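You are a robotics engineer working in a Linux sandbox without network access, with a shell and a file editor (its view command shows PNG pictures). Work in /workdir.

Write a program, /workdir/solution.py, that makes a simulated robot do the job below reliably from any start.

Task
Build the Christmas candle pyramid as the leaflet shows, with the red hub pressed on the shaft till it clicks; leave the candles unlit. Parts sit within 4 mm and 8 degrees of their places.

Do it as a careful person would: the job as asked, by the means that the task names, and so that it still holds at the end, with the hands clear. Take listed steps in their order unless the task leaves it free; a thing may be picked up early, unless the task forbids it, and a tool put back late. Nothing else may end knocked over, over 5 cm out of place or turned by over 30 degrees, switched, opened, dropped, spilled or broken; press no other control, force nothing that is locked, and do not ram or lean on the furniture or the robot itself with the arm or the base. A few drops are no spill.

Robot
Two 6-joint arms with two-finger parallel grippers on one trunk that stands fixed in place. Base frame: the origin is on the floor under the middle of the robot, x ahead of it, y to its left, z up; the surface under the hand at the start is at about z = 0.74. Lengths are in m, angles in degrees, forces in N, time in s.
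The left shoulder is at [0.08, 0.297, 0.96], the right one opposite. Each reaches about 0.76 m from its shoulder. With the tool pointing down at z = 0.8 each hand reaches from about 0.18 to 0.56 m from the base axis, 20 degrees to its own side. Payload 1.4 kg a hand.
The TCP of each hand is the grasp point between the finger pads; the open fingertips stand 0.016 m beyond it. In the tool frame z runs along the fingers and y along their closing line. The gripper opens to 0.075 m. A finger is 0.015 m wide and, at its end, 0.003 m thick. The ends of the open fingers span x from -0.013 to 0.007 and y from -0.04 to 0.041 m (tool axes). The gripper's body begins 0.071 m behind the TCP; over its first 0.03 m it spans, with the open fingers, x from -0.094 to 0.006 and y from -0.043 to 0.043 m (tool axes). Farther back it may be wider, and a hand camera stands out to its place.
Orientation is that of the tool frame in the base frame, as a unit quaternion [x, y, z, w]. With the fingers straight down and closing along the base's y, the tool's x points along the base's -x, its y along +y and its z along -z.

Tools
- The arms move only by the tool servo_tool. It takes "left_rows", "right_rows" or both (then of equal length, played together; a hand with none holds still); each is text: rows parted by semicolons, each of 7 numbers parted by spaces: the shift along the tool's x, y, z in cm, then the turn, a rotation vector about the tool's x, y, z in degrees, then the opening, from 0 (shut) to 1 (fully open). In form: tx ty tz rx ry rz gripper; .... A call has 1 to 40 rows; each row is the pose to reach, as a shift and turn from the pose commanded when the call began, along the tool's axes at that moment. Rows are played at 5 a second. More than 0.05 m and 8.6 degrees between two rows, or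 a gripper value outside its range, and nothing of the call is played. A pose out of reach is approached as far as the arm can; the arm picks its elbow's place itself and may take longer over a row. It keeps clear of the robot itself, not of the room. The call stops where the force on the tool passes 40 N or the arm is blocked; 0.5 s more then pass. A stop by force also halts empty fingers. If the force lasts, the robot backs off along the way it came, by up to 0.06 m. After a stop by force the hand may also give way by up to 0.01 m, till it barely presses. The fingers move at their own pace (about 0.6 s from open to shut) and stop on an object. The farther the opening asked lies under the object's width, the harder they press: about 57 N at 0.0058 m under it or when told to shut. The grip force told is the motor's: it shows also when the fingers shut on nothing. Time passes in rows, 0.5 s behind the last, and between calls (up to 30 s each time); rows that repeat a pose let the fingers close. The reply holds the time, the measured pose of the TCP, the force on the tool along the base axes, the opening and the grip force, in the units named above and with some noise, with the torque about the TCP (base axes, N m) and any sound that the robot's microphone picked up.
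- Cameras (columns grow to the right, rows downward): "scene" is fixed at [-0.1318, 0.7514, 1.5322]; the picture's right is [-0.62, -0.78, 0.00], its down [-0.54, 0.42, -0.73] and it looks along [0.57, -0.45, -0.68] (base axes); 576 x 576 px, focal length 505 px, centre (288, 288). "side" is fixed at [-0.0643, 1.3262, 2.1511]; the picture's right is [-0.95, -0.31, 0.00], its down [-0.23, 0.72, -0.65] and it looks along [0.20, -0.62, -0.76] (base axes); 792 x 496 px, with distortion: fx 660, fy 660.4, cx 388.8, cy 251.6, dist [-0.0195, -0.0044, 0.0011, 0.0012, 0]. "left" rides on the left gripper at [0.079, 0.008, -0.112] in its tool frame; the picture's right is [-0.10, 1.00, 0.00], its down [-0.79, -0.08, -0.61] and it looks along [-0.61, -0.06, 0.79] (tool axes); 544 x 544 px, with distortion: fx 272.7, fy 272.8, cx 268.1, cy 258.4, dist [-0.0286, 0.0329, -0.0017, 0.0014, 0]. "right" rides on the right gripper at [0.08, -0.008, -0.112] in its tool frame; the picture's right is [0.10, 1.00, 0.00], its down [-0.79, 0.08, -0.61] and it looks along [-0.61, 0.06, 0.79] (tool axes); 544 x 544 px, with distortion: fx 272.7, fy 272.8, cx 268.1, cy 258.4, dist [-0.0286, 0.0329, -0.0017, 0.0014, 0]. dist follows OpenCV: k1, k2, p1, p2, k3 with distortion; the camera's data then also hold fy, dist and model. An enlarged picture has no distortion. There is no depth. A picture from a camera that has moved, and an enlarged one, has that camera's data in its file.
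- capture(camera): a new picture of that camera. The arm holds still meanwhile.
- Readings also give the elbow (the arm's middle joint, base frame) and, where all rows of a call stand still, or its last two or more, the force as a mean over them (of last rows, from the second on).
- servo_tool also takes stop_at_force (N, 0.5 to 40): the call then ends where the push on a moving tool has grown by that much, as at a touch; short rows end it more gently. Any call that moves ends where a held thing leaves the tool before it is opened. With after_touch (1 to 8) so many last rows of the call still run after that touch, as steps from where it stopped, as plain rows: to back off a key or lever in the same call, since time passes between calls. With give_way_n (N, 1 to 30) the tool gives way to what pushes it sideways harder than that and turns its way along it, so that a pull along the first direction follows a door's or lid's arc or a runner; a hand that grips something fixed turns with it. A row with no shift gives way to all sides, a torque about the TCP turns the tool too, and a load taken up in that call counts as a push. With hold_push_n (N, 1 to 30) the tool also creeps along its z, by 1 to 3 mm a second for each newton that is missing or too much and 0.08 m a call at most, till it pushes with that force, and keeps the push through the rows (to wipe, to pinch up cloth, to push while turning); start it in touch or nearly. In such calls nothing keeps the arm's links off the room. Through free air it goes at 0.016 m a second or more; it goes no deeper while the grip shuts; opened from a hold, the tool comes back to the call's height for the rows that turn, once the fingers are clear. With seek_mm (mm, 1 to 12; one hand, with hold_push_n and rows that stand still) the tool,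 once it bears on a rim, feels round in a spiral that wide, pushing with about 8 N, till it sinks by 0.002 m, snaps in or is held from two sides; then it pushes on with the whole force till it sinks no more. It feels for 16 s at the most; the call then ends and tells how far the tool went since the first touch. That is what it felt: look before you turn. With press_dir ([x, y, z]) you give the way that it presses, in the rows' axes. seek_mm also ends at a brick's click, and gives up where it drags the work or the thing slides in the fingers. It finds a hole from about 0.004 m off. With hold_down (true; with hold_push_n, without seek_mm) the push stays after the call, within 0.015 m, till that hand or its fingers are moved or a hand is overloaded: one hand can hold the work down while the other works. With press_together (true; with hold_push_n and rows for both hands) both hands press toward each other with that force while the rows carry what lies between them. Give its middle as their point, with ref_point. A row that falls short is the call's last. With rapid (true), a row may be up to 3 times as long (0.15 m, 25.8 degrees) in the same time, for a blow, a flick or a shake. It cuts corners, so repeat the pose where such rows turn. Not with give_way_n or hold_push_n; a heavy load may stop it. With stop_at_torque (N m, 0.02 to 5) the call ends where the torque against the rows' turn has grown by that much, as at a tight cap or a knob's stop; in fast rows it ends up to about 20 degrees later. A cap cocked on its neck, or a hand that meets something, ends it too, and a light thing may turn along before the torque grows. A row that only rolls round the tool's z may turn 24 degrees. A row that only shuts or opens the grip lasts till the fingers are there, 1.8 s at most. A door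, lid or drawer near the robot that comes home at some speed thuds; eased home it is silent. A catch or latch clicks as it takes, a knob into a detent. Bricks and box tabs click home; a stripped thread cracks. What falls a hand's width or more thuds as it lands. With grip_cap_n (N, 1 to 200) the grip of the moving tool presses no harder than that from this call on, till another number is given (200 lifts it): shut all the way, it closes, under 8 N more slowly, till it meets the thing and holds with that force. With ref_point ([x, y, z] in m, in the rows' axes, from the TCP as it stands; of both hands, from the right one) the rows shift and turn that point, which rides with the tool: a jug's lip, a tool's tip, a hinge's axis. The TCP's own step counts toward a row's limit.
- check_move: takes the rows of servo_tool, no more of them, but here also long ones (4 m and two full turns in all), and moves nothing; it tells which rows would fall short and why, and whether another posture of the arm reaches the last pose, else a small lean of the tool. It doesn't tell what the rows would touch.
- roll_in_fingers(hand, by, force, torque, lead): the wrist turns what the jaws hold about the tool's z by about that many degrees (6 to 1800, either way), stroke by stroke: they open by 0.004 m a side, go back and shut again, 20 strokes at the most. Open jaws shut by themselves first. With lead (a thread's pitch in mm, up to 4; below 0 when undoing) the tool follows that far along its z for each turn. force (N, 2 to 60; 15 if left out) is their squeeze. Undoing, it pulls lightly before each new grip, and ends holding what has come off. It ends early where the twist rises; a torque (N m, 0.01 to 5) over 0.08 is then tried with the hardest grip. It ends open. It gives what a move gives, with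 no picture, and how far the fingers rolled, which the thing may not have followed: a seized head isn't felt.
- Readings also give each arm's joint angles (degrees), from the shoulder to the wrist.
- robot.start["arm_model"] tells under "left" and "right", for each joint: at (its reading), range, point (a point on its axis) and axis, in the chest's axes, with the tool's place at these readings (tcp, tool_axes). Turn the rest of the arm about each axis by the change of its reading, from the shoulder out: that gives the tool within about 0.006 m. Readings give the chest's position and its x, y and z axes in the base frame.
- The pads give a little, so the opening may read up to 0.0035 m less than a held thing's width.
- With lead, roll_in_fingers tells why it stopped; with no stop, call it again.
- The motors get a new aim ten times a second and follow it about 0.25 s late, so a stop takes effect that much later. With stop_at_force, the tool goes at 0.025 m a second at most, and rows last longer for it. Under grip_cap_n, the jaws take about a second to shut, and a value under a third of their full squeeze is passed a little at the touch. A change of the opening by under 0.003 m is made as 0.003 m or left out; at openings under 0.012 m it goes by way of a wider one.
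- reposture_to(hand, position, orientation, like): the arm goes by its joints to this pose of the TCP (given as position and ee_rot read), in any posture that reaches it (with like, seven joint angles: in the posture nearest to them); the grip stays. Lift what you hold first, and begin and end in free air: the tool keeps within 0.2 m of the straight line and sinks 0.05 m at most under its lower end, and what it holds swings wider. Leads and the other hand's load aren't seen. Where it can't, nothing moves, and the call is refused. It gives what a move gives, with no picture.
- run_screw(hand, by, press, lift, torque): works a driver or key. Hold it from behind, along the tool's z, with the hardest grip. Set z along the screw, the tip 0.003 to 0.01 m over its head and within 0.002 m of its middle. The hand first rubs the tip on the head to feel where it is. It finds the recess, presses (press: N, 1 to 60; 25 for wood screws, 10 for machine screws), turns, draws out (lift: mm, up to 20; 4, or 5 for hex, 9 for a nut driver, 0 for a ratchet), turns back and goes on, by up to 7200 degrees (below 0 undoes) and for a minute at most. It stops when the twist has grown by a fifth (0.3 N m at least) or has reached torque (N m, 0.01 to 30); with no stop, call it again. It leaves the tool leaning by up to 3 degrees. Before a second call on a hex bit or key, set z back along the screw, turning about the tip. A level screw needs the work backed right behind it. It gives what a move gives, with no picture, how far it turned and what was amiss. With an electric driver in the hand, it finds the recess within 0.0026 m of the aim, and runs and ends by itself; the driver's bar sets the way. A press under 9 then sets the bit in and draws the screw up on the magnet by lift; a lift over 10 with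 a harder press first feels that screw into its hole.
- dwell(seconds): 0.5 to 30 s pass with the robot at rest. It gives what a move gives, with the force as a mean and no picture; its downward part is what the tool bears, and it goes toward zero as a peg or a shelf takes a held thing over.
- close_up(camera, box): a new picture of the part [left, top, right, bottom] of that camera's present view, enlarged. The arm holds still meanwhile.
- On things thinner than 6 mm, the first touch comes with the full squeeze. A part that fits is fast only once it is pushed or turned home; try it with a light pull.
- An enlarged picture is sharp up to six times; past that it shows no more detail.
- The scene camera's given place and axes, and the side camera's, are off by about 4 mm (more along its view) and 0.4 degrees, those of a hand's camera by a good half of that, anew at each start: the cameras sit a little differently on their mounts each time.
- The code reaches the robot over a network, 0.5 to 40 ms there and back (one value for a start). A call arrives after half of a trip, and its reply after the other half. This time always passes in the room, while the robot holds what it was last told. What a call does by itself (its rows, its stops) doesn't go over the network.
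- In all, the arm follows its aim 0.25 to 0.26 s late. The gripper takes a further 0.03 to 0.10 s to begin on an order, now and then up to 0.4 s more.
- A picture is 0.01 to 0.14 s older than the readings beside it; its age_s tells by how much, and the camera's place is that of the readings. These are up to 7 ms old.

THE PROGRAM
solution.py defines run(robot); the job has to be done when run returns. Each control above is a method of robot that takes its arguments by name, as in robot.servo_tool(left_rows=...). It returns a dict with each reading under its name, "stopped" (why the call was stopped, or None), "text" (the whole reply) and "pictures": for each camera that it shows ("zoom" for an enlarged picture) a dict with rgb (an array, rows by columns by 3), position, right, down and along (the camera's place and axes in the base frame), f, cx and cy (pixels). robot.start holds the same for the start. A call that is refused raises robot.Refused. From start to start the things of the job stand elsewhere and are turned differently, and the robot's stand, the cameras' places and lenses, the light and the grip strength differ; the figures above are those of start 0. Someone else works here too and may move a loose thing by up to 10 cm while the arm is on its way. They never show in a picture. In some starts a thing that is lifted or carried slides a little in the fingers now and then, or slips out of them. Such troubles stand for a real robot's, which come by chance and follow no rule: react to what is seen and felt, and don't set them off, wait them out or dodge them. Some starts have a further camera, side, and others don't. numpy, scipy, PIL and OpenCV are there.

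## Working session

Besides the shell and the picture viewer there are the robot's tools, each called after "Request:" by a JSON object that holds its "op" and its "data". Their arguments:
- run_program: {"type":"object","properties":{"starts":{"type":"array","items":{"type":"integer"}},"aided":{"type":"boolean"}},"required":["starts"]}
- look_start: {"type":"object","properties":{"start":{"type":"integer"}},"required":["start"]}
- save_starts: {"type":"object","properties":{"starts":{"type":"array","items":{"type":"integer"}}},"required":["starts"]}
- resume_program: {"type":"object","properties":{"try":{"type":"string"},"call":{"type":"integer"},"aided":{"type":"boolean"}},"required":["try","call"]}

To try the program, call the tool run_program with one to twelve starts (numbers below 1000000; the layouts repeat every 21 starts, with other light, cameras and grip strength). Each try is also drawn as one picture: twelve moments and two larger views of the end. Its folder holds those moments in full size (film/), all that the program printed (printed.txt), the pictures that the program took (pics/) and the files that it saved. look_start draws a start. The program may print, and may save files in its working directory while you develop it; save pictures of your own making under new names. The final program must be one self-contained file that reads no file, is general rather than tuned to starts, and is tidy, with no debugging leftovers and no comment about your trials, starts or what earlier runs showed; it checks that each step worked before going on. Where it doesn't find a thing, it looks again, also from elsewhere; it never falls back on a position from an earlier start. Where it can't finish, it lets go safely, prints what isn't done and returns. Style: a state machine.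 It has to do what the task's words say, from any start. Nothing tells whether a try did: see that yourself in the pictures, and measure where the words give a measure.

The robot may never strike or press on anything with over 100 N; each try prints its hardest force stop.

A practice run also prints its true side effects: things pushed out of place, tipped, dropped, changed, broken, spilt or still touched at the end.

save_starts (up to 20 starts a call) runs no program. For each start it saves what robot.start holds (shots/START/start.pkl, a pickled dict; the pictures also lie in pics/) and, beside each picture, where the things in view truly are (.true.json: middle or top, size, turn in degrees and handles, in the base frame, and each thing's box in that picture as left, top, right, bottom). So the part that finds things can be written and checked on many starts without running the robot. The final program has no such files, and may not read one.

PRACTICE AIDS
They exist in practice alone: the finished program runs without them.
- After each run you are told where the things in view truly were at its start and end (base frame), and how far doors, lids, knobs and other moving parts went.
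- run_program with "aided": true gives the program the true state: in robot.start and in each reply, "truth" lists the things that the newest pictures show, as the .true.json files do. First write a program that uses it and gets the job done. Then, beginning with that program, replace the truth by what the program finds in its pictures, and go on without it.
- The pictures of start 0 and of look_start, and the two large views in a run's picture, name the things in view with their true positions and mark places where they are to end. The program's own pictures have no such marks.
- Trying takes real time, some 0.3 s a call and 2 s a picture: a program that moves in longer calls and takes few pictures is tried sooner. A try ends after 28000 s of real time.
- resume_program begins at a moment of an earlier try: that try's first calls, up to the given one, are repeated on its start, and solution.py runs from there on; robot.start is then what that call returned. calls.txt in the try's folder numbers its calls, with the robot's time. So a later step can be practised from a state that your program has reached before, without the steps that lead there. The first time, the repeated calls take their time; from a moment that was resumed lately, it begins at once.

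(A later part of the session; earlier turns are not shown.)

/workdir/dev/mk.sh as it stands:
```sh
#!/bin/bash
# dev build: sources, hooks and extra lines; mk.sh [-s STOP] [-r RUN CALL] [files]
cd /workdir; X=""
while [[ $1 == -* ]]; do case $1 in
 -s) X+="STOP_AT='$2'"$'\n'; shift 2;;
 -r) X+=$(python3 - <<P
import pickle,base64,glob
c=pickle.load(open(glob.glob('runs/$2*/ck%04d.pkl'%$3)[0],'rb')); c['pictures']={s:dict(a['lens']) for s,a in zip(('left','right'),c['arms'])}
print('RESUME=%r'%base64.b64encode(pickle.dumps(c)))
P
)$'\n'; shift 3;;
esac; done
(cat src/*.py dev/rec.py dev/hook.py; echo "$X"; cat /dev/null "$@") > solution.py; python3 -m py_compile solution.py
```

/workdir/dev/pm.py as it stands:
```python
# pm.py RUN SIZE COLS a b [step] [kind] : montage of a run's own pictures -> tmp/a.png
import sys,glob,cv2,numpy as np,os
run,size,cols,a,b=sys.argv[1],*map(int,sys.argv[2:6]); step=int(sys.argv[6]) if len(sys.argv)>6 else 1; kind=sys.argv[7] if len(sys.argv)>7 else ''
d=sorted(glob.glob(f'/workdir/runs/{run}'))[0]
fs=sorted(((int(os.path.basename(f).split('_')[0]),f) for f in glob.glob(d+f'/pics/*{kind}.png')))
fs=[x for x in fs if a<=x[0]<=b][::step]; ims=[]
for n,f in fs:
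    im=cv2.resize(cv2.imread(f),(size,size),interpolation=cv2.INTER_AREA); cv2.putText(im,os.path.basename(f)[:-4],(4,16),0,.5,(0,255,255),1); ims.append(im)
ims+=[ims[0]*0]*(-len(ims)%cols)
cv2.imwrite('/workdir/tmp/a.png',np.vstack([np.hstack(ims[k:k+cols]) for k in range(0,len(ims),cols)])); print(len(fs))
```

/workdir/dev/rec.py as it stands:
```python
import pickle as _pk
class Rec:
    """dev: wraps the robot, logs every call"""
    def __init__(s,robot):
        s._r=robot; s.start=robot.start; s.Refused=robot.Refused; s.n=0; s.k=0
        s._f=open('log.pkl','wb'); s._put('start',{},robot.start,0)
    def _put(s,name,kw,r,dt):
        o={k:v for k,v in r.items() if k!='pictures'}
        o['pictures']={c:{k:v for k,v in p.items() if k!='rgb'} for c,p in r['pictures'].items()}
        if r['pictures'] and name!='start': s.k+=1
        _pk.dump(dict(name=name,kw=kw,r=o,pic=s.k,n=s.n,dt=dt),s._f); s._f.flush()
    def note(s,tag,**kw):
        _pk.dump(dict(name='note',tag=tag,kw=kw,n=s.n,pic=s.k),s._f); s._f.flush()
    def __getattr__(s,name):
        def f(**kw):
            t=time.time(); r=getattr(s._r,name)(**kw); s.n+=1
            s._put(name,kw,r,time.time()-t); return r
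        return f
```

View /workdir/tmp/a.png

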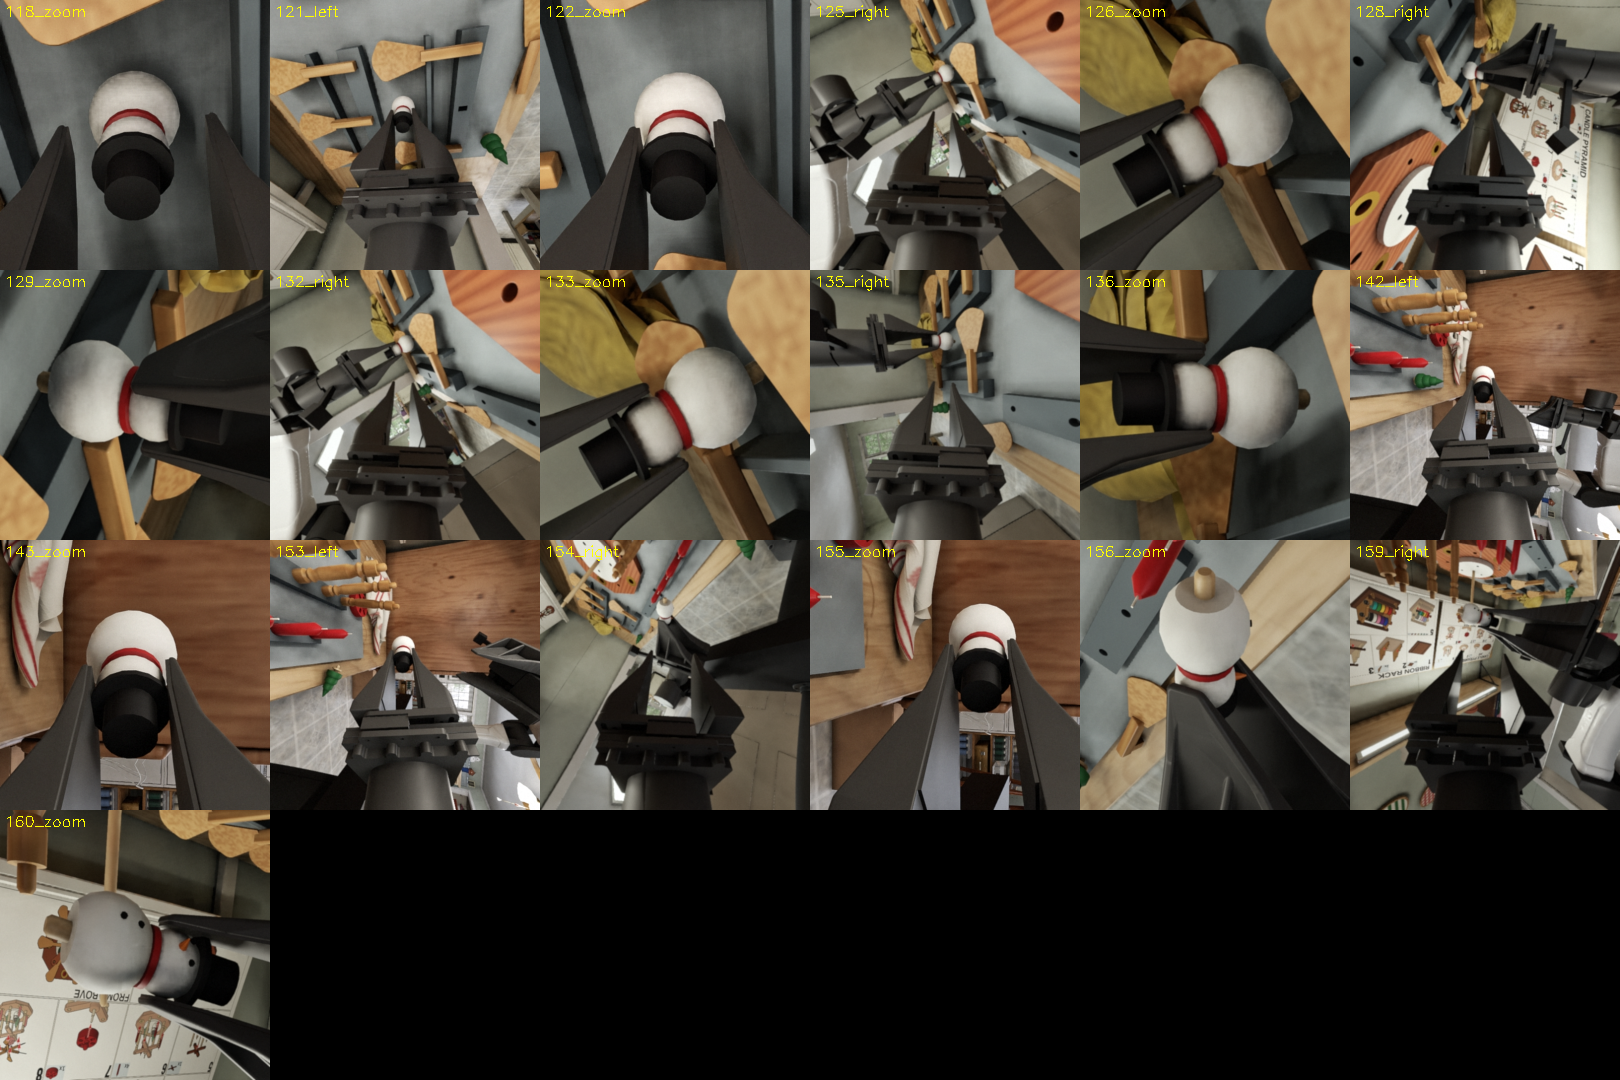

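```bash
cd /workdir; dev/mk.sh && echo ok; cat dev/hook.py | head -70
```

```text
ok
# ---- dev hooks
import pickle as _pk
_n=[0]
def _state(w):
    ps=w.parts
    return dict(things=[(t.kind.name if t.known else '?',t.T,ps.index(t.parent) if t.parent in ps else ([a.hand for a in w.arms].index(t.parent)-2 if t.parent else None)) for t in ps],
                arms=[dict(T=a.hand.T,cam=a.camera.local,width=a.width,stand=a.stand,state=a.state,cmd=a.aim(),read=a.reading,force=a.force,gain=a.gain) for a in w.arms])
def overlay(view,frames,solids=None,scale=1,fit=None,size=None):
    if size: scale=size/view.rgb.shape[1]
    im=cv2.resize(view.rgb,None,fx=scale,fy=scale,interpolation=cv2.INTER_CUBIC if scale>=1 else cv2.INTER_AREA)
    for o,sup in zip(fit.outlines,np.split(getattr(fit,'marks',np.zeros(0)),np.cumsum([len(o) for o in fit.outlines])[:-1])):
        if o.view is view:
            px=view.distorted(view.pixels(o.points())[0])*scale
            for p,s in zip(px,sup): cv2.circle(im,tuple(np.int32((p-.5)*16)),10,(0,255,0) if s>.25 else (255,0,255),-1,cv2.LINE_AA,4)
    return im
_match=World.match
def _match2(self,arms,views,loose,reaches):
    before=_state(self); dbt=[a.doubt() for a in arms]; h0=[a.hand.T for a in arms]; l0={t:t.local for t in loose}; cov={self.parts.index(t):t.covariance+c for t,c in loose.items()}
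    f=_match(self,arms,views,loose,reaches); _n[0]+=1
    old=[fr.local for fr in f.free]
    for fr,l in zip(f.free,f.poses): fr.local=l
    u=np.r_[[MM]*3,[DEG]*3]; fm=lambda g:' '.join('%5.1f'%v for v in g/u)
    log('     look %d%s tray %.2f/%d'%(_n[0],' WIDE'*(reaches[0]==20),*f.support(self.tray)),' '.join('| %s %s m%.0f'%(a.side[0],fm(gap(h,a.hand.T)),gap(h,a.hand.T)@np.linalg.solve(d,gap(h,a.hand.T))) for a,h,d in zip(arms,h0,dbt)))
    for t in loose: log('       %-9s %.2f/%-3d %s | sd %s'%(t.kind.name,*f.support(t),fm(gap(l0[t],t.local)),fm(np.sqrt(np.diag(f.spread(t))))))
    arms[0].robot.note('fit',id=_n[0],sides=[a.side for a in arms],pics=[(v.pic,v.side) for v in views],before=before,after=_state(self),loose=cov,reaches=reaches,doubt=dbt)
    cv2.imwrite('look%03d.jpg'%_n[0],np.hstack([overlay(v,None,fit=f) for v in views])[:,:,::-1],[1,80])
    for fr,l in zip(f.free,old): fr.local=l
    return f
World.match=_match2
_snap=Arm.snap
def _snap2(self,*a):
    v=_snap(self,*a); v.pic=self.robot.k; v.side=self.side; return v
Arm.snap=_snap2
_logf=open('dev.txt','w')
def log(*a):
    print(*a,file=_logf); _logf.flush()
np.set_printoptions(precision=2,suppress=True,linewidth=190)
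_ARM='warp droop anchor state covariance command reading play mount lens grip gain due width'.split()
def checkpoint(job):
    w=job.world; ps=w.parts; S=[s for st in job.steps for s in st.seats]; fr=ps+[a.hand for a in w.arms]
    return dict(parts=[dict(local=t.local,covariance=t.covariance,known=t.known,fast=t.fast,facing=t.facing,failures=t.failures,parent=fr.index(t.parent) if t.parent else None,seat=S.index(t.seat) if t.seat else None) for t in ps],
        arms=[dict({k:({q:v for q,v in a.lens.items() if q!='rgb'} if k=='lens' else getattr(a,k,None)) for k in _ARM},cam=a.camera.local,held=ps.index(a.held) if a.held else None) for a in w.arms],
        job={k:v for k,v in vars(job).items() if isinstance(v,(bool,int,float,np.ndarray,np.bool_,collections.Counter))},n=job.robot.n)
def restore(job,c,reply=None):
    w=job.world; ps=w.parts; S=[s for st in job.steps for s in st.seats]; fr=ps+[a.hand for a in w.arms]
    for t,d in zip(ps,c['parts']):
        vars(t).update(d); t.parent=None if d['parent'] is None else fr[d['parent']]; t.seat=None if d['seat'] is None else S[d['seat']]
    for a,d in zip(w.arms,c['arms']):
        for k in _ARM: setattr(a,k,d.get(k,getattr(a,k,None)))
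        a.lens=dict(a.lens,rgb=np.zeros((544,544,3),np.uint8)); a.camera.local=d['cam']; a.stalk.local=pose(d['cam'][:3,3]); a.held=None if d['held'] is None else ps[d['held']]
        a.moved_to(a.reading)
        for finger,sign in zip(a.fingers,(1,-1)): finger.local=pose((0,sign*a.width/2,0))
    vars(job).update(c['job']); job.hub.fast=job.hub.fast or c['job'].get('clicked',False)
_choose=Job.choose
def choose(self):
    _pk.dump(checkpoint(self),open('ck%04d.pkl'%self.robot.n,'wb'))
    st=next((s for s in self.steps if self.free_seats(s)),None)
    if st and st.name==STOP_AT: return None
    return _choose(self)
Job.choose=choose
STOP_AT=None; RESUME=None
def run(robot):
    robot=Rec(robot)
    if RESUME:
        import base64; c=_pk.loads(base64.b64decode(RESUME)); robot.start=dict(robot.start,pictures=c['pictures']); robot.n=c['n']
    job=Job(robot)
    if RESUME: restore(job,c)
    try: job.run(job.choose if RESUME else None)
    finally: _pk.dump(checkpoint(job),open('end.pkl','wb'))
    print('seated',sum(t.seat is not None for t in job.world.parts),'troubles',job.troubles,'calls',robot.n)
```

View /workdir/runs/043_start192/film/04_203s.png

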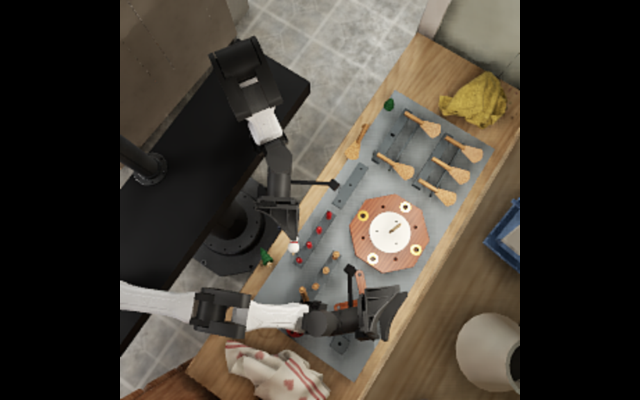

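Request:
{"op": "run_program", "data": {"starts": [192,199], "aided": false}}

```text
start 192: the program ran to its end; ended at 1427 s after 1260 calls; force stops 0; side effects: none; picture: runs/044_start192/film.png
truly, at the start (base frame, m): eight-sided pyramid base middle [0.566, 0.217, 0.758], turned -90.0 degrees; white turntable middle [0.612, -0.101, 0.84], turned -90.0 degrees; wooden snowman middle [0.508, 0.438, 0.778], turned 148.0 degrees; wooden fir tree middle [0.37, 0.534, 0.782], turned -152.0 degrees; wooden fir tree middle [0.377, -0.04, 0.782], turned -35.0 degrees; turned pillar middle [0.479, 0.079, 0.819], turned -90.0 degrees; turned pillar middle [0.479, 0.033, 0.819], turned -90.0 degrees; turned pillar middle [0.479, -0.013, 0.819], turned -90.0 degrees; turned pillar middle [0.479, -0.059, 0.819], turned -90.0 degrees; top cross middle [0.612, 0.026, 0.761], turned -90.0 degrees; fan paddle middle [0.478, 0.537, 0.771], turned -90.0 degrees; fan paddle middle [0.351, 0.397, 0.751], turned -171.0 degrees; fan paddle middle [0.479, 0.387, 0.771], turned -90.0 degrees; fan paddle middle [0.614, 0.538, 0.771], turned -90.0 degrees; fan paddle middle [0.614, 0.463, 0.771], turned -90.0 degrees; fan paddle middle [0.615, 0.388, 0.771], turned -90.0 degrees
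truly, at the end (base frame, m): eight-sided pyramid base middle [0.563, 0.215, 0.758], turned -92.0 degrees; white turntable middle [0.563, 0.215, 0.845], turned -91.0 degrees; wooden snowman middle [0.528, 0.215, 0.801], turned -86.0 degrees; wooden fir tree middle [0.58, 0.185, 0.804], turned -88.0 degrees; wooden fir tree middle [0.58, 0.245, 0.804], turned -174.0 degrees; turned pillar middle [0.509, 0.164, 0.824], turned -95.0 degrees; turned pillar middle [0.617, 0.265, 0.824], turned -87.0 degrees; turned pillar middle [0.613, 0.161, 0.824], turned -102.0 degrees; turned pillar middle [0.513, 0.269, 0.824], turned -76.0 degrees; top cross middle [0.564, 0.215, 0.894], turned -92.0 degrees; fan paddle middle [0.625, 0.251, 0.94], turned -60.0 degrees; fan paddle middle [0.563, 0.287, 0.94], turned 0.0 degrees; fan paddle middle [0.625, 0.179, 0.94], turned -120.0 degrees; fan paddle middle [0.501, 0.179, 0.94], turned 120.0 degrees; fan paddle middle [0.563, 0.143, 0.94], turned 180.0 degrees; fan paddle middle [0.501, 0.251, 0.94], turned 60.0 degrees
The pyramid is built.
seated 20 troubles 1 calls 1260

start 199: the program ran to its end; ended at 1236 s after 1130 calls; force stops 0; side effects: none; picture: runs/044_start199/film.png
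truly, at the start (base frame, m): eight-sided pyramid base middle [0.52, 0.06, 0.758], turned -90.0 degrees; white turntable middle [0.565, -0.259, 0.84], turned -90.0 degrees; wooden snowman middle [0.313, 0.107, 0.778], turned 145.0 degrees; wooden fir tree middle [0.427, 0.183, 0.761], turned -142.0 degrees; wooden fir tree middle [0.3, 0.057, 0.773], turned -11.0 degrees; turned pillar middle [0.432, -0.078, 0.819], turned -90.0 degrees; turned pillar middle [0.432, -0.124, 0.819], turned -90.0 degrees; turned pillar middle [0.432, -0.17, 0.819], turned -90.0 degrees; turned pillar middle [0.432, -0.216, 0.819], turned -90.0 degrees; top cross middle [0.565, -0.132, 0.761], turned -90.0 degrees; fan paddle middle [0.433, 0.38, 0.771], turned -90.0 degrees; fan paddle middle [0.433, 0.305, 0.771], turned -90.0 degrees; fan paddle middle [0.288, 0.325, 0.752], turned -58.0 degrees; fan paddle middle [0.605, 0.386, 0.756], turned 47.0 degrees; fan paddle middle [0.616, 0.233, 0.756], turned 175.0 degrees; fan paddle middle [0.497, 0.204, 0.762], turned -89.0 degrees
truly, at the end (base frame, m): eight-sided pyramid base middle [0.522, 0.054, 0.758], turned -91.0 degrees; white turntable middle [0.521, 0.054, 0.845], turned -89.0 degrees; wooden snowman middle [0.487, 0.053, 0.801], turned -89.0 degrees; wooden fir tree middle [0.539, 0.024, 0.804], turned -59.0 degrees; wooden fir tree middle [0.538, 0.084, 0.804], turned 116.0 degrees; turned pillar middle [0.575, 0.105, 0.824], turned -67.0 degrees; turned pillar middle [0.573, 0.001, 0.824], turned -87.0 degrees; turned pillar middle [0.468, 0.003, 0.824], turned -40.0 degrees; turned pillar middle [0.471, 0.107, 0.824], turned -44.0 degrees; top cross middle [0.522, 0.053, 0.894], turned -91.0 degrees; fan paddle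 middle [0.584, 0.09, 0.94], turned -60.0 degrees; fan paddle middle [0.522, -0.018, 0.94], turned 180.0 degrees; fan paddle middle [0.522, 0.125, 0.94], turned 0.0 degrees; fan paddle middle [0.46, 0.09, 0.94], turned 60.0 degrees; fan paddle middle [0.459, 0.018, 0.94], turned 120.0 degrees; fan paddle middle [0.584, 0.017, 0.94], turned -120.0 degrees
The pyramid is built.
seated 20 troubles 0 calls 1130
```

```bash
cd /workdir; grep -n "trouble" runs/044_start192/dev.txt; cat > dev/probe.py <<'EOF'
def run(robot):
    print(robot.start['text']); print(robot.start['stopped'])
EOF
cp dev/probe.py solution.py; awk '{print $1,$2,$4}' runs/043_start199/calls.txt | awk 'NR>1{d=$2-p; if(d>9) print $0, d} {p=$2}' | tr '\n' ';' | cut -c1-2500; ls runs/043_start199/pics/*.png | wc -l;  ls runs/043_start199/pics/ | sort -n | tail -1
```

```text
1355:!! trouble Blocked('the fingers do not get round the paddle') 
48 83.8 servo_tool 32.7;175 221.6 servo_tool 17;235 286.2 servo_tool 9.4;474 513.8 servo_tool 16.9;518 566.4 servo_tool 10.3;895 959.1 servo_tool 27.6;948 1024.0 servo_tool 17.6;963 1061.0 dwell 26.5;969 1095.0 dwell 26.5;975 1106.0 servo_tool 10;1022 1178.8 servo_tool 15.5;1034 1210.4 dwell 22.7;1041 1244.5 dwell 23.3;1047 1255.3 servo_tool 10;1098 1333.0 servo_tool 16.5;1109 1362.8 dwell 24.2;1115 1394.9 dwell 23.3;1121 1405.3 servo_tool 9.5;1168 1477.4 servo_tool 19.7;1180 1509.6 dwell 23.5;1187 1543.7 dwell 23.3;1193 1554.2 servo_tool 9.6;1240 1621.0 servo_tool 14.3;1252 1652.7 dwell 22.8;1259 1692.5 servo_tool 29.4;
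731
1316_zoom.png
```

Request:
{"op": "resume_program", "data": {"try": "043_start192", "call": 123}}

```text
start 192: the program ran to its end; ended at 200 s after 0 calls; force stops 0; side effects: pyramid snowman is still touched; pyramid pillar is still touched; picture: runs/045_start192/film.png
truly, at the start (base frame, m): eight-sided pyramid base middle [0.566, 0.217, 0.758], turned -90.0 degrees; white turntable middle [0.612, -0.101, 0.84], turned -90.0 degrees; wooden snowman middle [0.508, 0.438, 0.778], turned 148.0 degrees; wooden fir tree middle [0.37, 0.534, 0.782], turned -152.0 degrees; wooden fir tree middle [0.377, -0.04, 0.782], turned -35.0 degrees; turned pillar middle [0.479, 0.079, 0.819], turned -90.0 degrees; turned pillar middle [0.479, 0.033, 0.819], turned -90.0 degrees; turned pillar middle [0.479, -0.013, 0.819], turned -90.0 degrees; turned pillar middle [0.479, -0.059, 0.819], turned -90.0 degrees; top cross middle [0.612, 0.026, 0.761], turned -90.0 degrees; fan paddle middle [0.478, 0.537, 0.771], turned -90.0 degrees; fan paddle middle [0.351, 0.397, 0.751], turned -171.0 degrees; fan paddle middle [0.479, 0.387, 0.771], turned -90.0 degrees; fan paddle middle [0.614, 0.538, 0.771], turned -90.0 degrees; fan paddle middle [0.614, 0.463, 0.771], turned -90.0 degrees; fan paddle middle [0.615, 0.388, 0.771], turned -90.0 degrees
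truly, at the end (base frame, m): eight-sided pyramid base middle [0.565, 0.218, 0.758], turned -90.0 degrees; white turntable middle [0.565, 0.218, 0.845], turned -61.0 degrees; wooden snowman middle [0.378, 0.045, 0.912], turned -133.0 degrees; wooden fir tree middle [0.37, 0.535, 0.782], turned -152.0 degrees; wooden fir tree middle [0.37, -0.037, 0.782], turned -36.0 degrees; turned pillar middle [0.477, 0.08, 0.819], turned -90.0 degrees; turned pillar middle [0.477, 0.034, 0.819], turned -90.0 degrees; turned pillar middle [0.477, -0.012, 0.819], turned -90.0 degrees; turned pillar middle [0.469, -0.05, 0.82], turned -81.0 degrees; top cross middle [0.61, 0.026, 0.761], turned -90.0 degrees; fan paddle middle [0.478, 0.538, 0.771], turned -90.0 degrees; fan paddle middle [0.35, 0.397, 0.751], turned -172.0 degrees; fan paddle middle [0.478, 0.388, 0.771], turned -90.0 degrees; fan paddle middle [0.614, 0.538, 0.771], turned -90.0 degrees; fan paddle middle [0.614, 0.463, 0.771], turned -90.0 degrees; fan paddle middle [0.614, 0.388, 0.771], turned -90.0 degrees
time_s: 199.7
left_position: [0.3888, 0.0631, 0.8916]
left_ee_rot: [0.763, 0.224, 0.146, 0.588]
left_contact_force: [0.4, 0.4, 0.1]
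left_wrist_torque: [-0.07, -0.02, 0.01]
left_gripper_width: 0.0203
left_grip_force: 59.5
left_joint angles: [30.0, 21.4, 0.0, 159.6, -73.4, 61.5, -96.2]
left_elbow: [0.1609, 0.2419, 1.206]
right_position: [0.6478, 0.1058, 0.9484]
right_ee_rot: [0.087, 0.482, 0.732, 0.474]
right_contact_force: [8.3, -0.1, -1.8]
right_wrist_torque: [0.02, 0.06, 0.0]
right_gripper_width: 0.0438
right_grip_force: 0.0
right_joint angles: [27.5, 97.7, 0.0, 26.5, -67.1, 73.6, 77.6]
right_elbow: [0.3098, -0.17, 0.925]
right joints allow a turn about the tool's z of: [0.0, -180.0]
the right forearm leant on something, up to 43 N
chest position: [-0.0001, -0.0001, 0.9601]
chest axes: [[1.0, 0.0001, 0.0], [-0.0001, 1.0, 0.0001], [0.0, -0.0001, 1.0]]
hardest press of base, trunk or arm so far: 42 N
stops so far: 1
stopped in row 38 (right hand): the arm was blocked (forearm on something outside); the commanded pose is now the measured one
stopped in row 38 (right hand): the arm was blocked (forearm on something outside); the commanded pose is now the measured one
```

```bash
cd /workdir; python3 dev/pm.py 043_start199 270 6 925 1030 1 zoom
```

```text
33
```

View /workdir/tmp/a.png

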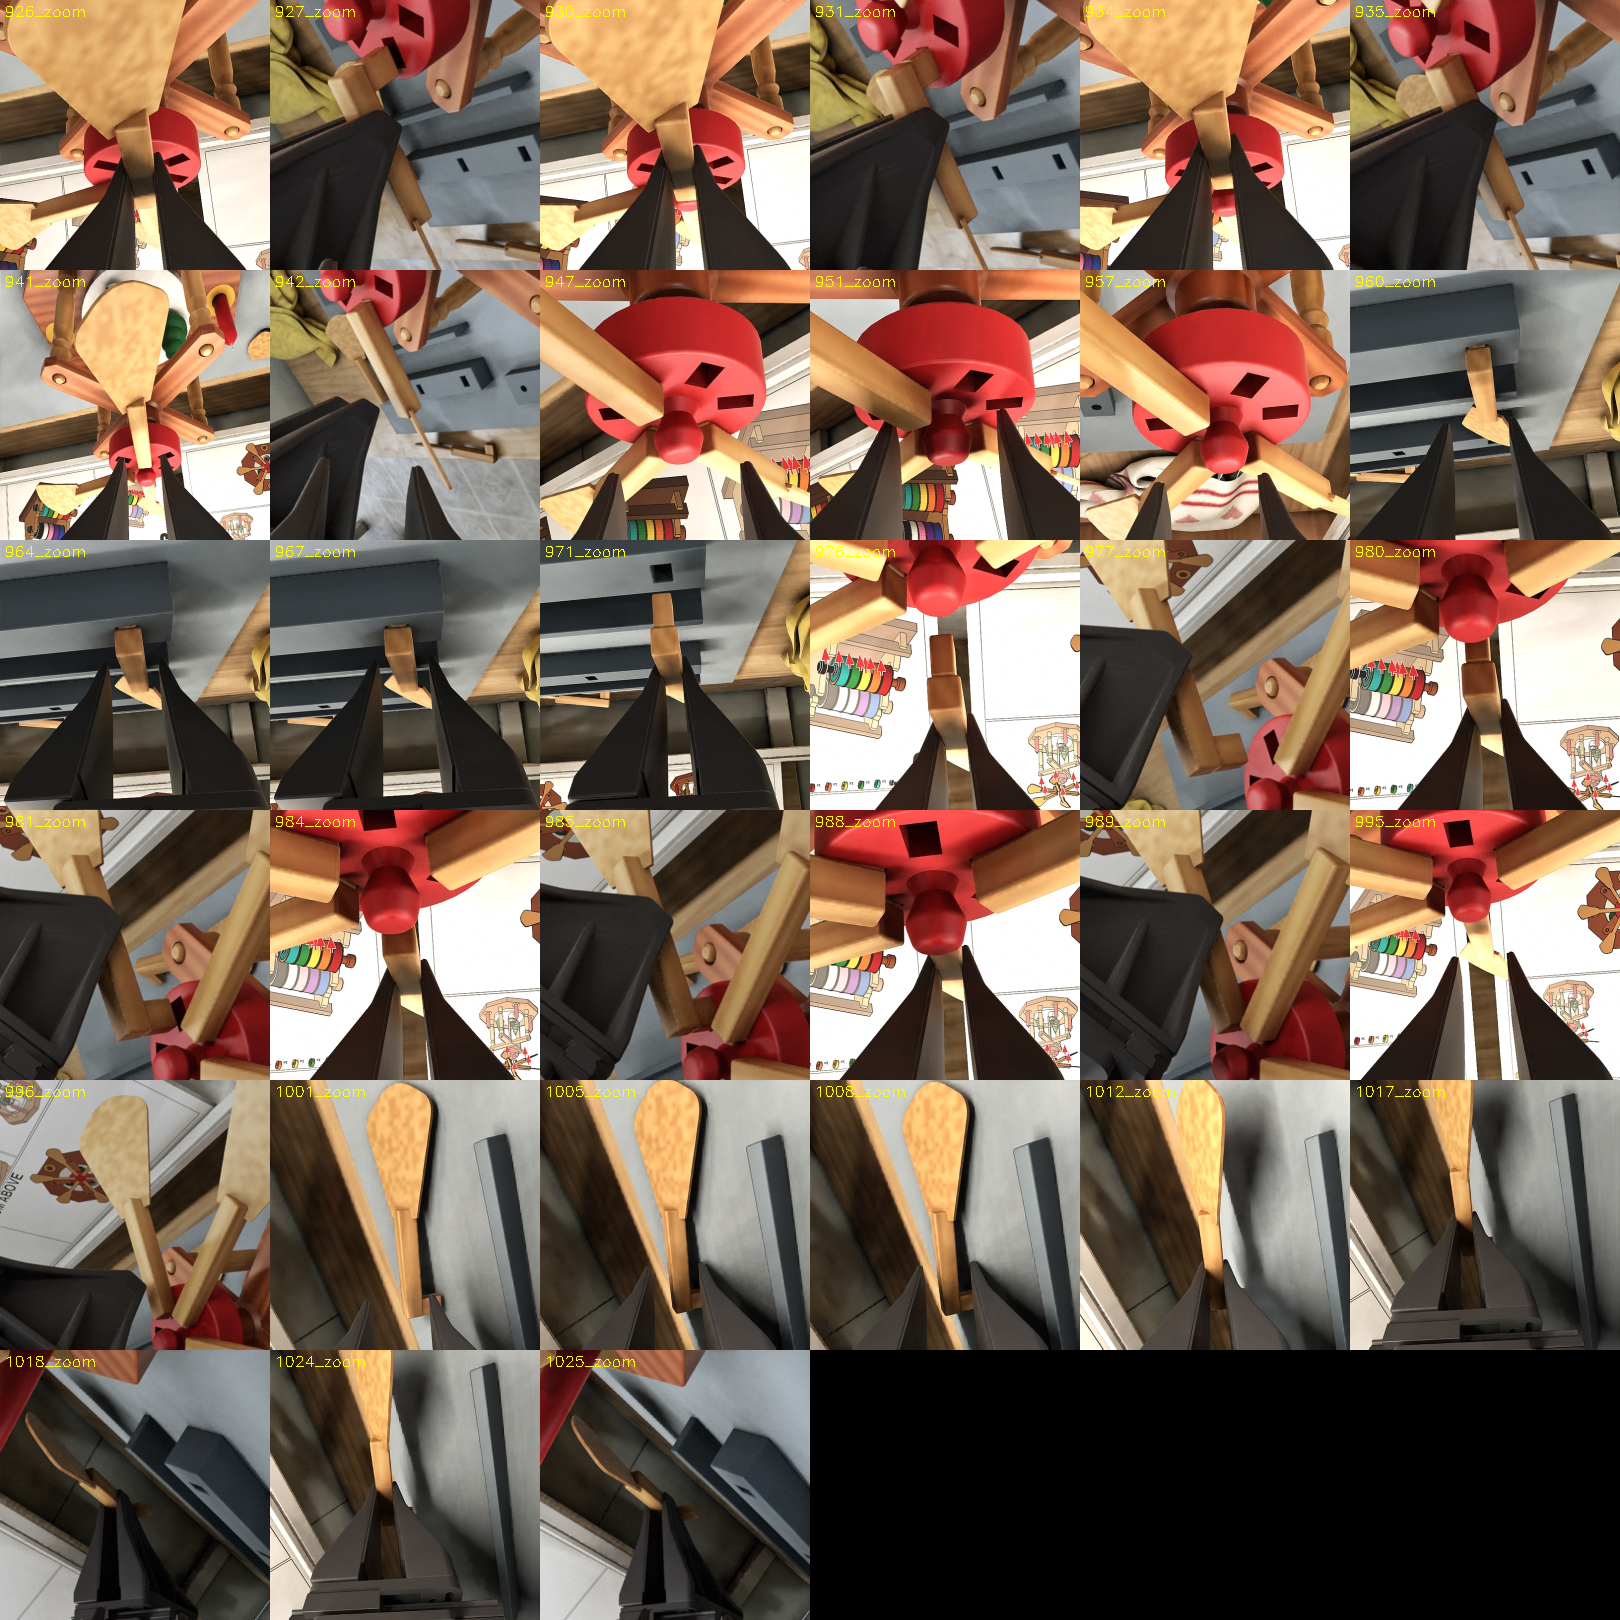

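```bash
cd /workdir; cp dev/old/sol043.py solution.py; cat src/g_plan.py
```

```text
# ---------------------------------------------------------------------------------------------
# Planning: clearance from the room, the kit and the other arm; ways between postures.
# ---------------------------------------------------------------------------------------------

ROOM = vec(
    ((-212, -380, -99), (130, 380, -1.5)),     # tray, which a fingertip may just touch
    ((-999, -600, -999), (220, 600, -10.5)),   # table, likewise
    ((-310, -999, -99), (400, -570, 999)),     # armoire
    ((-999, 580, -99), (400, 999, 999)),       # left wall
    ((128, -450, 55), (400, 450, 105)),        # ledge under the leaflets
    ((155, -450, 55), (400, 450, 190)),        # leaflets
    ((170, -999, 190), (400, 999, 999)),
    ((30, -520, 497), (400, 520, 999)),        # shelf
    ((-110, 415, -9), (110, 600, 35)),         # cloths
    ((-230, -560, -9), (100, -392, 28))) * MM
RIMS = np.vstack([np.linspace(*ends, 150) for ends in vec(
    ((-212, -380, -1), (-212, 380, -1)), ((-212, -380, -1), (130, -380, -1)), ((-212, 380, -1), (130, 380, -1)),
    ((128, -450, 55), (128, 450, 55)), ((128, -450, 105), (128, 450, 105)), ((155, -450, 190), (155, 450, 190))) * MM])
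TRUNK = vec([(-0.4, -0.44, 0.84), (0.185, 0.44, 0.905)],
            [(0, 0.23, 0.9), (0.135, 0.37, 1.03)], [(0, -0.37, 0.9), (0.135, -0.23, 1.03)])


def box_distance(points, boxes):
    """From points (..., 3) to the nearest of some boxes, each given by two corners."""
    nearest = np.full(points.shape[:-1], 1.0)
    low, high = points.reshape(-1, 3).min(0) - 0.08, points.reshape(-1, 3).max(0) + 0.08
    for start, end in boxes[(boxes[:, 0] < high).all(1) & (boxes[:, 1] > low).all(1)]:
        out = np.maximum(start - points, points - end)
        nearest = np.minimum(nearest, norm(np.maximum(out, 0)) + np.minimum(out.max(-1), 0))
    return nearest


def hand_distance(arm, points, opening):
    """How far points, given in the tool's axes, lie from the fingers; the body counts as 3 mm larger."""
    folded = points.copy()
    folded[..., 1] = np.abs(points[..., 1]) - opening / 2
    body = np.minimum(arm.hand.shape.distance(points), arm.stalk.shape.distance(points - np.float32(arm.stalk.local[:3, 3])))
    return np.minimum(arm.fingers[0].shape.distance(folded), body - 3 * MM)


def hand_points(arm, opening, which, load=None):
    """The skin or the corners of the hand and its load, in the tool's axes."""
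    places = [np.zeros(3), arm.stalk.local[:3, 3], EY * opening / 2, -EY * opening / 2]
    points = [getattr(frame.shape, which) + place for frame, place in zip(arm.solids(), places)]
    return np.vstack(points + ([apply(load[1], getattr(load[0], which))] if load else []))


def hull(arm, q, opening, load=None):
    """The hand's corners, the arm's balls and their radii in some postures, as the robot itself takes them to be."""
    readings = q - arm.errors(q, 0, arm.state)
    return (apply(arm_frames(arm.root, readings)[2], hand_points(arm, opening, 'corners', load)),
            link_balls(arm.root, readings), LINK_RADII + LINK_MARGINS + arm.shyness)


def arms_apart(a, b):
    """The room between two hulls."""
    def between(points, other):
        return (norm(points[..., None, :] - other[1][..., None, :, :]) - other[2]).min(-1)

    return np.min([(between(a[1], b) - a[2]).min(-1), between(a[0], b).min(-1) - 11 * MM, between(b[0], a).min(-1) - 11 * MM], 0)


class Space:
    """What an arm has to keep clear of. The first of the solids is the tray."""

    def __init__(self, arm, solids, other=None):
        self.arm = arm
        self.other = other and hull(other, other.q, other.width)
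        solids = list(solids) + (other.solids() if other else [])
        cloud = np.vstack([apply(solid.T, solid.shape.skin) for solid in solids] + [solids[0].shape.edges[:, :3]])
        self.cloud = np.float32(cloud[(cloud[:, 2] > 0.5 * MM) | (box_distance(cloud, ROOM[:1]) > 2 * MM)])
        self.coarse = thinned(self.cloud[self.cloud[:, 2] > 30 * MM], 15 * MM)
        self.cloud = np.vstack([self.cloud, np.float32(RIMS)])

    def clearance(self, q, opening, load=None):
        """The least gap in each posture, up to FAR. load is a shape and its pose in the hand."""
        q = np.reshape(q, (-1, 6))
        return np.concatenate([self.gaps(q[k:k + 12], opening, load) for k in range(0, len(q), 12)] + [np.zeros(0)])

    def gaps(self, q, opening, load):
        arm = self.arm
        T, balls = arm.pose_at(q), arm.balls_at(q)
        corners = apply(T, hand_points(arm, opening, 'corners', load))
        furniture = box_distance(corners, ROOM).min(1)
        gaps = [furniture, 5 * furniture, (box_distance(balls, ROOM) - LINK_RADII).min(1),
                box_distance(apply(inv(arm.stand), corners), TRUNK).min(1) - 5 * MM,
                (box_distance(apply(inv(arm.stand), balls[:, 5:]), TRUNK) - LINK_RADII[5:]).min(1)]
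        if len(self.coarse):
            squares = (balls ** 2).sum(-1)[..., None] - 2 * balls @ self.coarse.T + (self.coarse ** 2).sum(1)
            gaps.append((np.sqrt(np.maximum(squares.min(2), 0)) - LINK_RADII).min(1) - 10 * MM)
        if self.other:
            gaps.append(arms_apart(hull(arm, q, opening, load), self.other))
        low, high = corners.min((0, 1)) - FAR, corners.max((0, 1)) + FAR
        near = self.cloud[((self.cloud > low) & (self.cloud < high)).all(1)]
        if len(near):
            gaps.append(hand_distance(arm, apply(np.float32(inv(T)), near), opening).min(1))
            if load:
                gaps.append(load[0].distance(apply(np.float32(inv(T @ load[1])), near)).min(1) - 2 * MM)
        return np.minimum(np.min(gaps, 0), FAR - 3 * MM)

    def way(self, start, goal, opening, load=None):
        """Postures that lead from start to goal, found by growing a tree from each; None if there are none.
        The longer the search takes, the less room it asks for."""
        arm, rng, ends = self.arm, np.random.default_rng(0), np.array([start, goal])
        at_ends = np.minimum(self.clearance(ends, opening, load), 14 * MM) - 1.5 * MM

        def marks(q):
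            return apply(arm.pose_at(q), vec((0, 0, 0), (0.09, 0, -0.12), (-0.04, 0, -0.2)))

        def apart(a, b):
            return norm(marks(a) - marks(b)).max(-1) + 0.06 * np.abs(a - b).max(-1)

        def advance(a, b, margin):
            """b if the straight way to it is free, or else a posture well short of what is in the way."""
            q = a + (b - a) * np.linspace(0, 1, 3 + int(apart(a, b) / (12 * MM)))[:, None]
            need = np.minimum(margin, (at_ends + apart(q[:, None], ends) / 8).min(1))
            for k in range(1, len(q), 6):
                tight = self.clearance(q[k:k + 6], opening, load) < need[k:k + 6]
                if tight.any():
                    return q[int((k + tight.argmax() - 1) * 0.7)]
            return b

        def grow(tree, target, margin):
            branch = tree[apart(np.array([branch[-1] for branch in tree]), target).argmin()]
            reached = advance(branch[-1], target, margin)
            if reached is target or apart(reached, branch[-1]) > 10 * MM:
                tree.append(branch + [reached])
                return tree[-1]
            return branch

        def targets(end):
            """Postures around an end and, in turn, ones that are drawn back from the work."""
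            yield end
            for size in itertools.cycle((0.04, 0.1, 0.06, 0.15)):
                T = arm.pose_at(end)
                step = (rng.normal(0, 0.5, 3) * (1, 1, 0) + EZ * rng.random() - T[:3, 2] * rng.random()) * size
                near = shifted(T, step)
                q = start + (goal - start) * rng.uniform(-0.1, 1.1) + rng.normal(0, 0.2, 6)
                q[1:3] += rng.uniform(-1, 0), rng.uniform(-0.4, 0.7)
                yield from (q for q, room in map(arm.angles, (near, arm.pose_at(q)))
                            if room > 0.02 and not (load and arm.pose_at(q)[0, 3] < min(TABLE_EDGE + 60 * MM, T[0, 3])))

        trees, sources = [[[start]], [[goal]]], [targets(start), targets(goal)]
        for k, margin in enumerate(np.repeat(vec(14, 8, 4, 1.5) * MM, (40, 60, 80, 150))):
            own = grow(trees[k % 2], next(sources[k % 2]), margin)
            other = grow(trees[1 - k % 2], own[-1], margin)
            if other[-1] is own[-1]:
                path = (own + other[-2::-1])[::-1 if k % 2 else 1]
                way = [0]
                while way[-1] < len(path) - 1:
                    way.append(next((i for i in range(len(path) - 1, way[-1] + 1, -1)
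                                     if advance(path[way[-1]], path[i], max(margin, 8 * MM)) is path[i]), way[-1] + 1))
                return np.array(path)[way[1:]]
        return None
```

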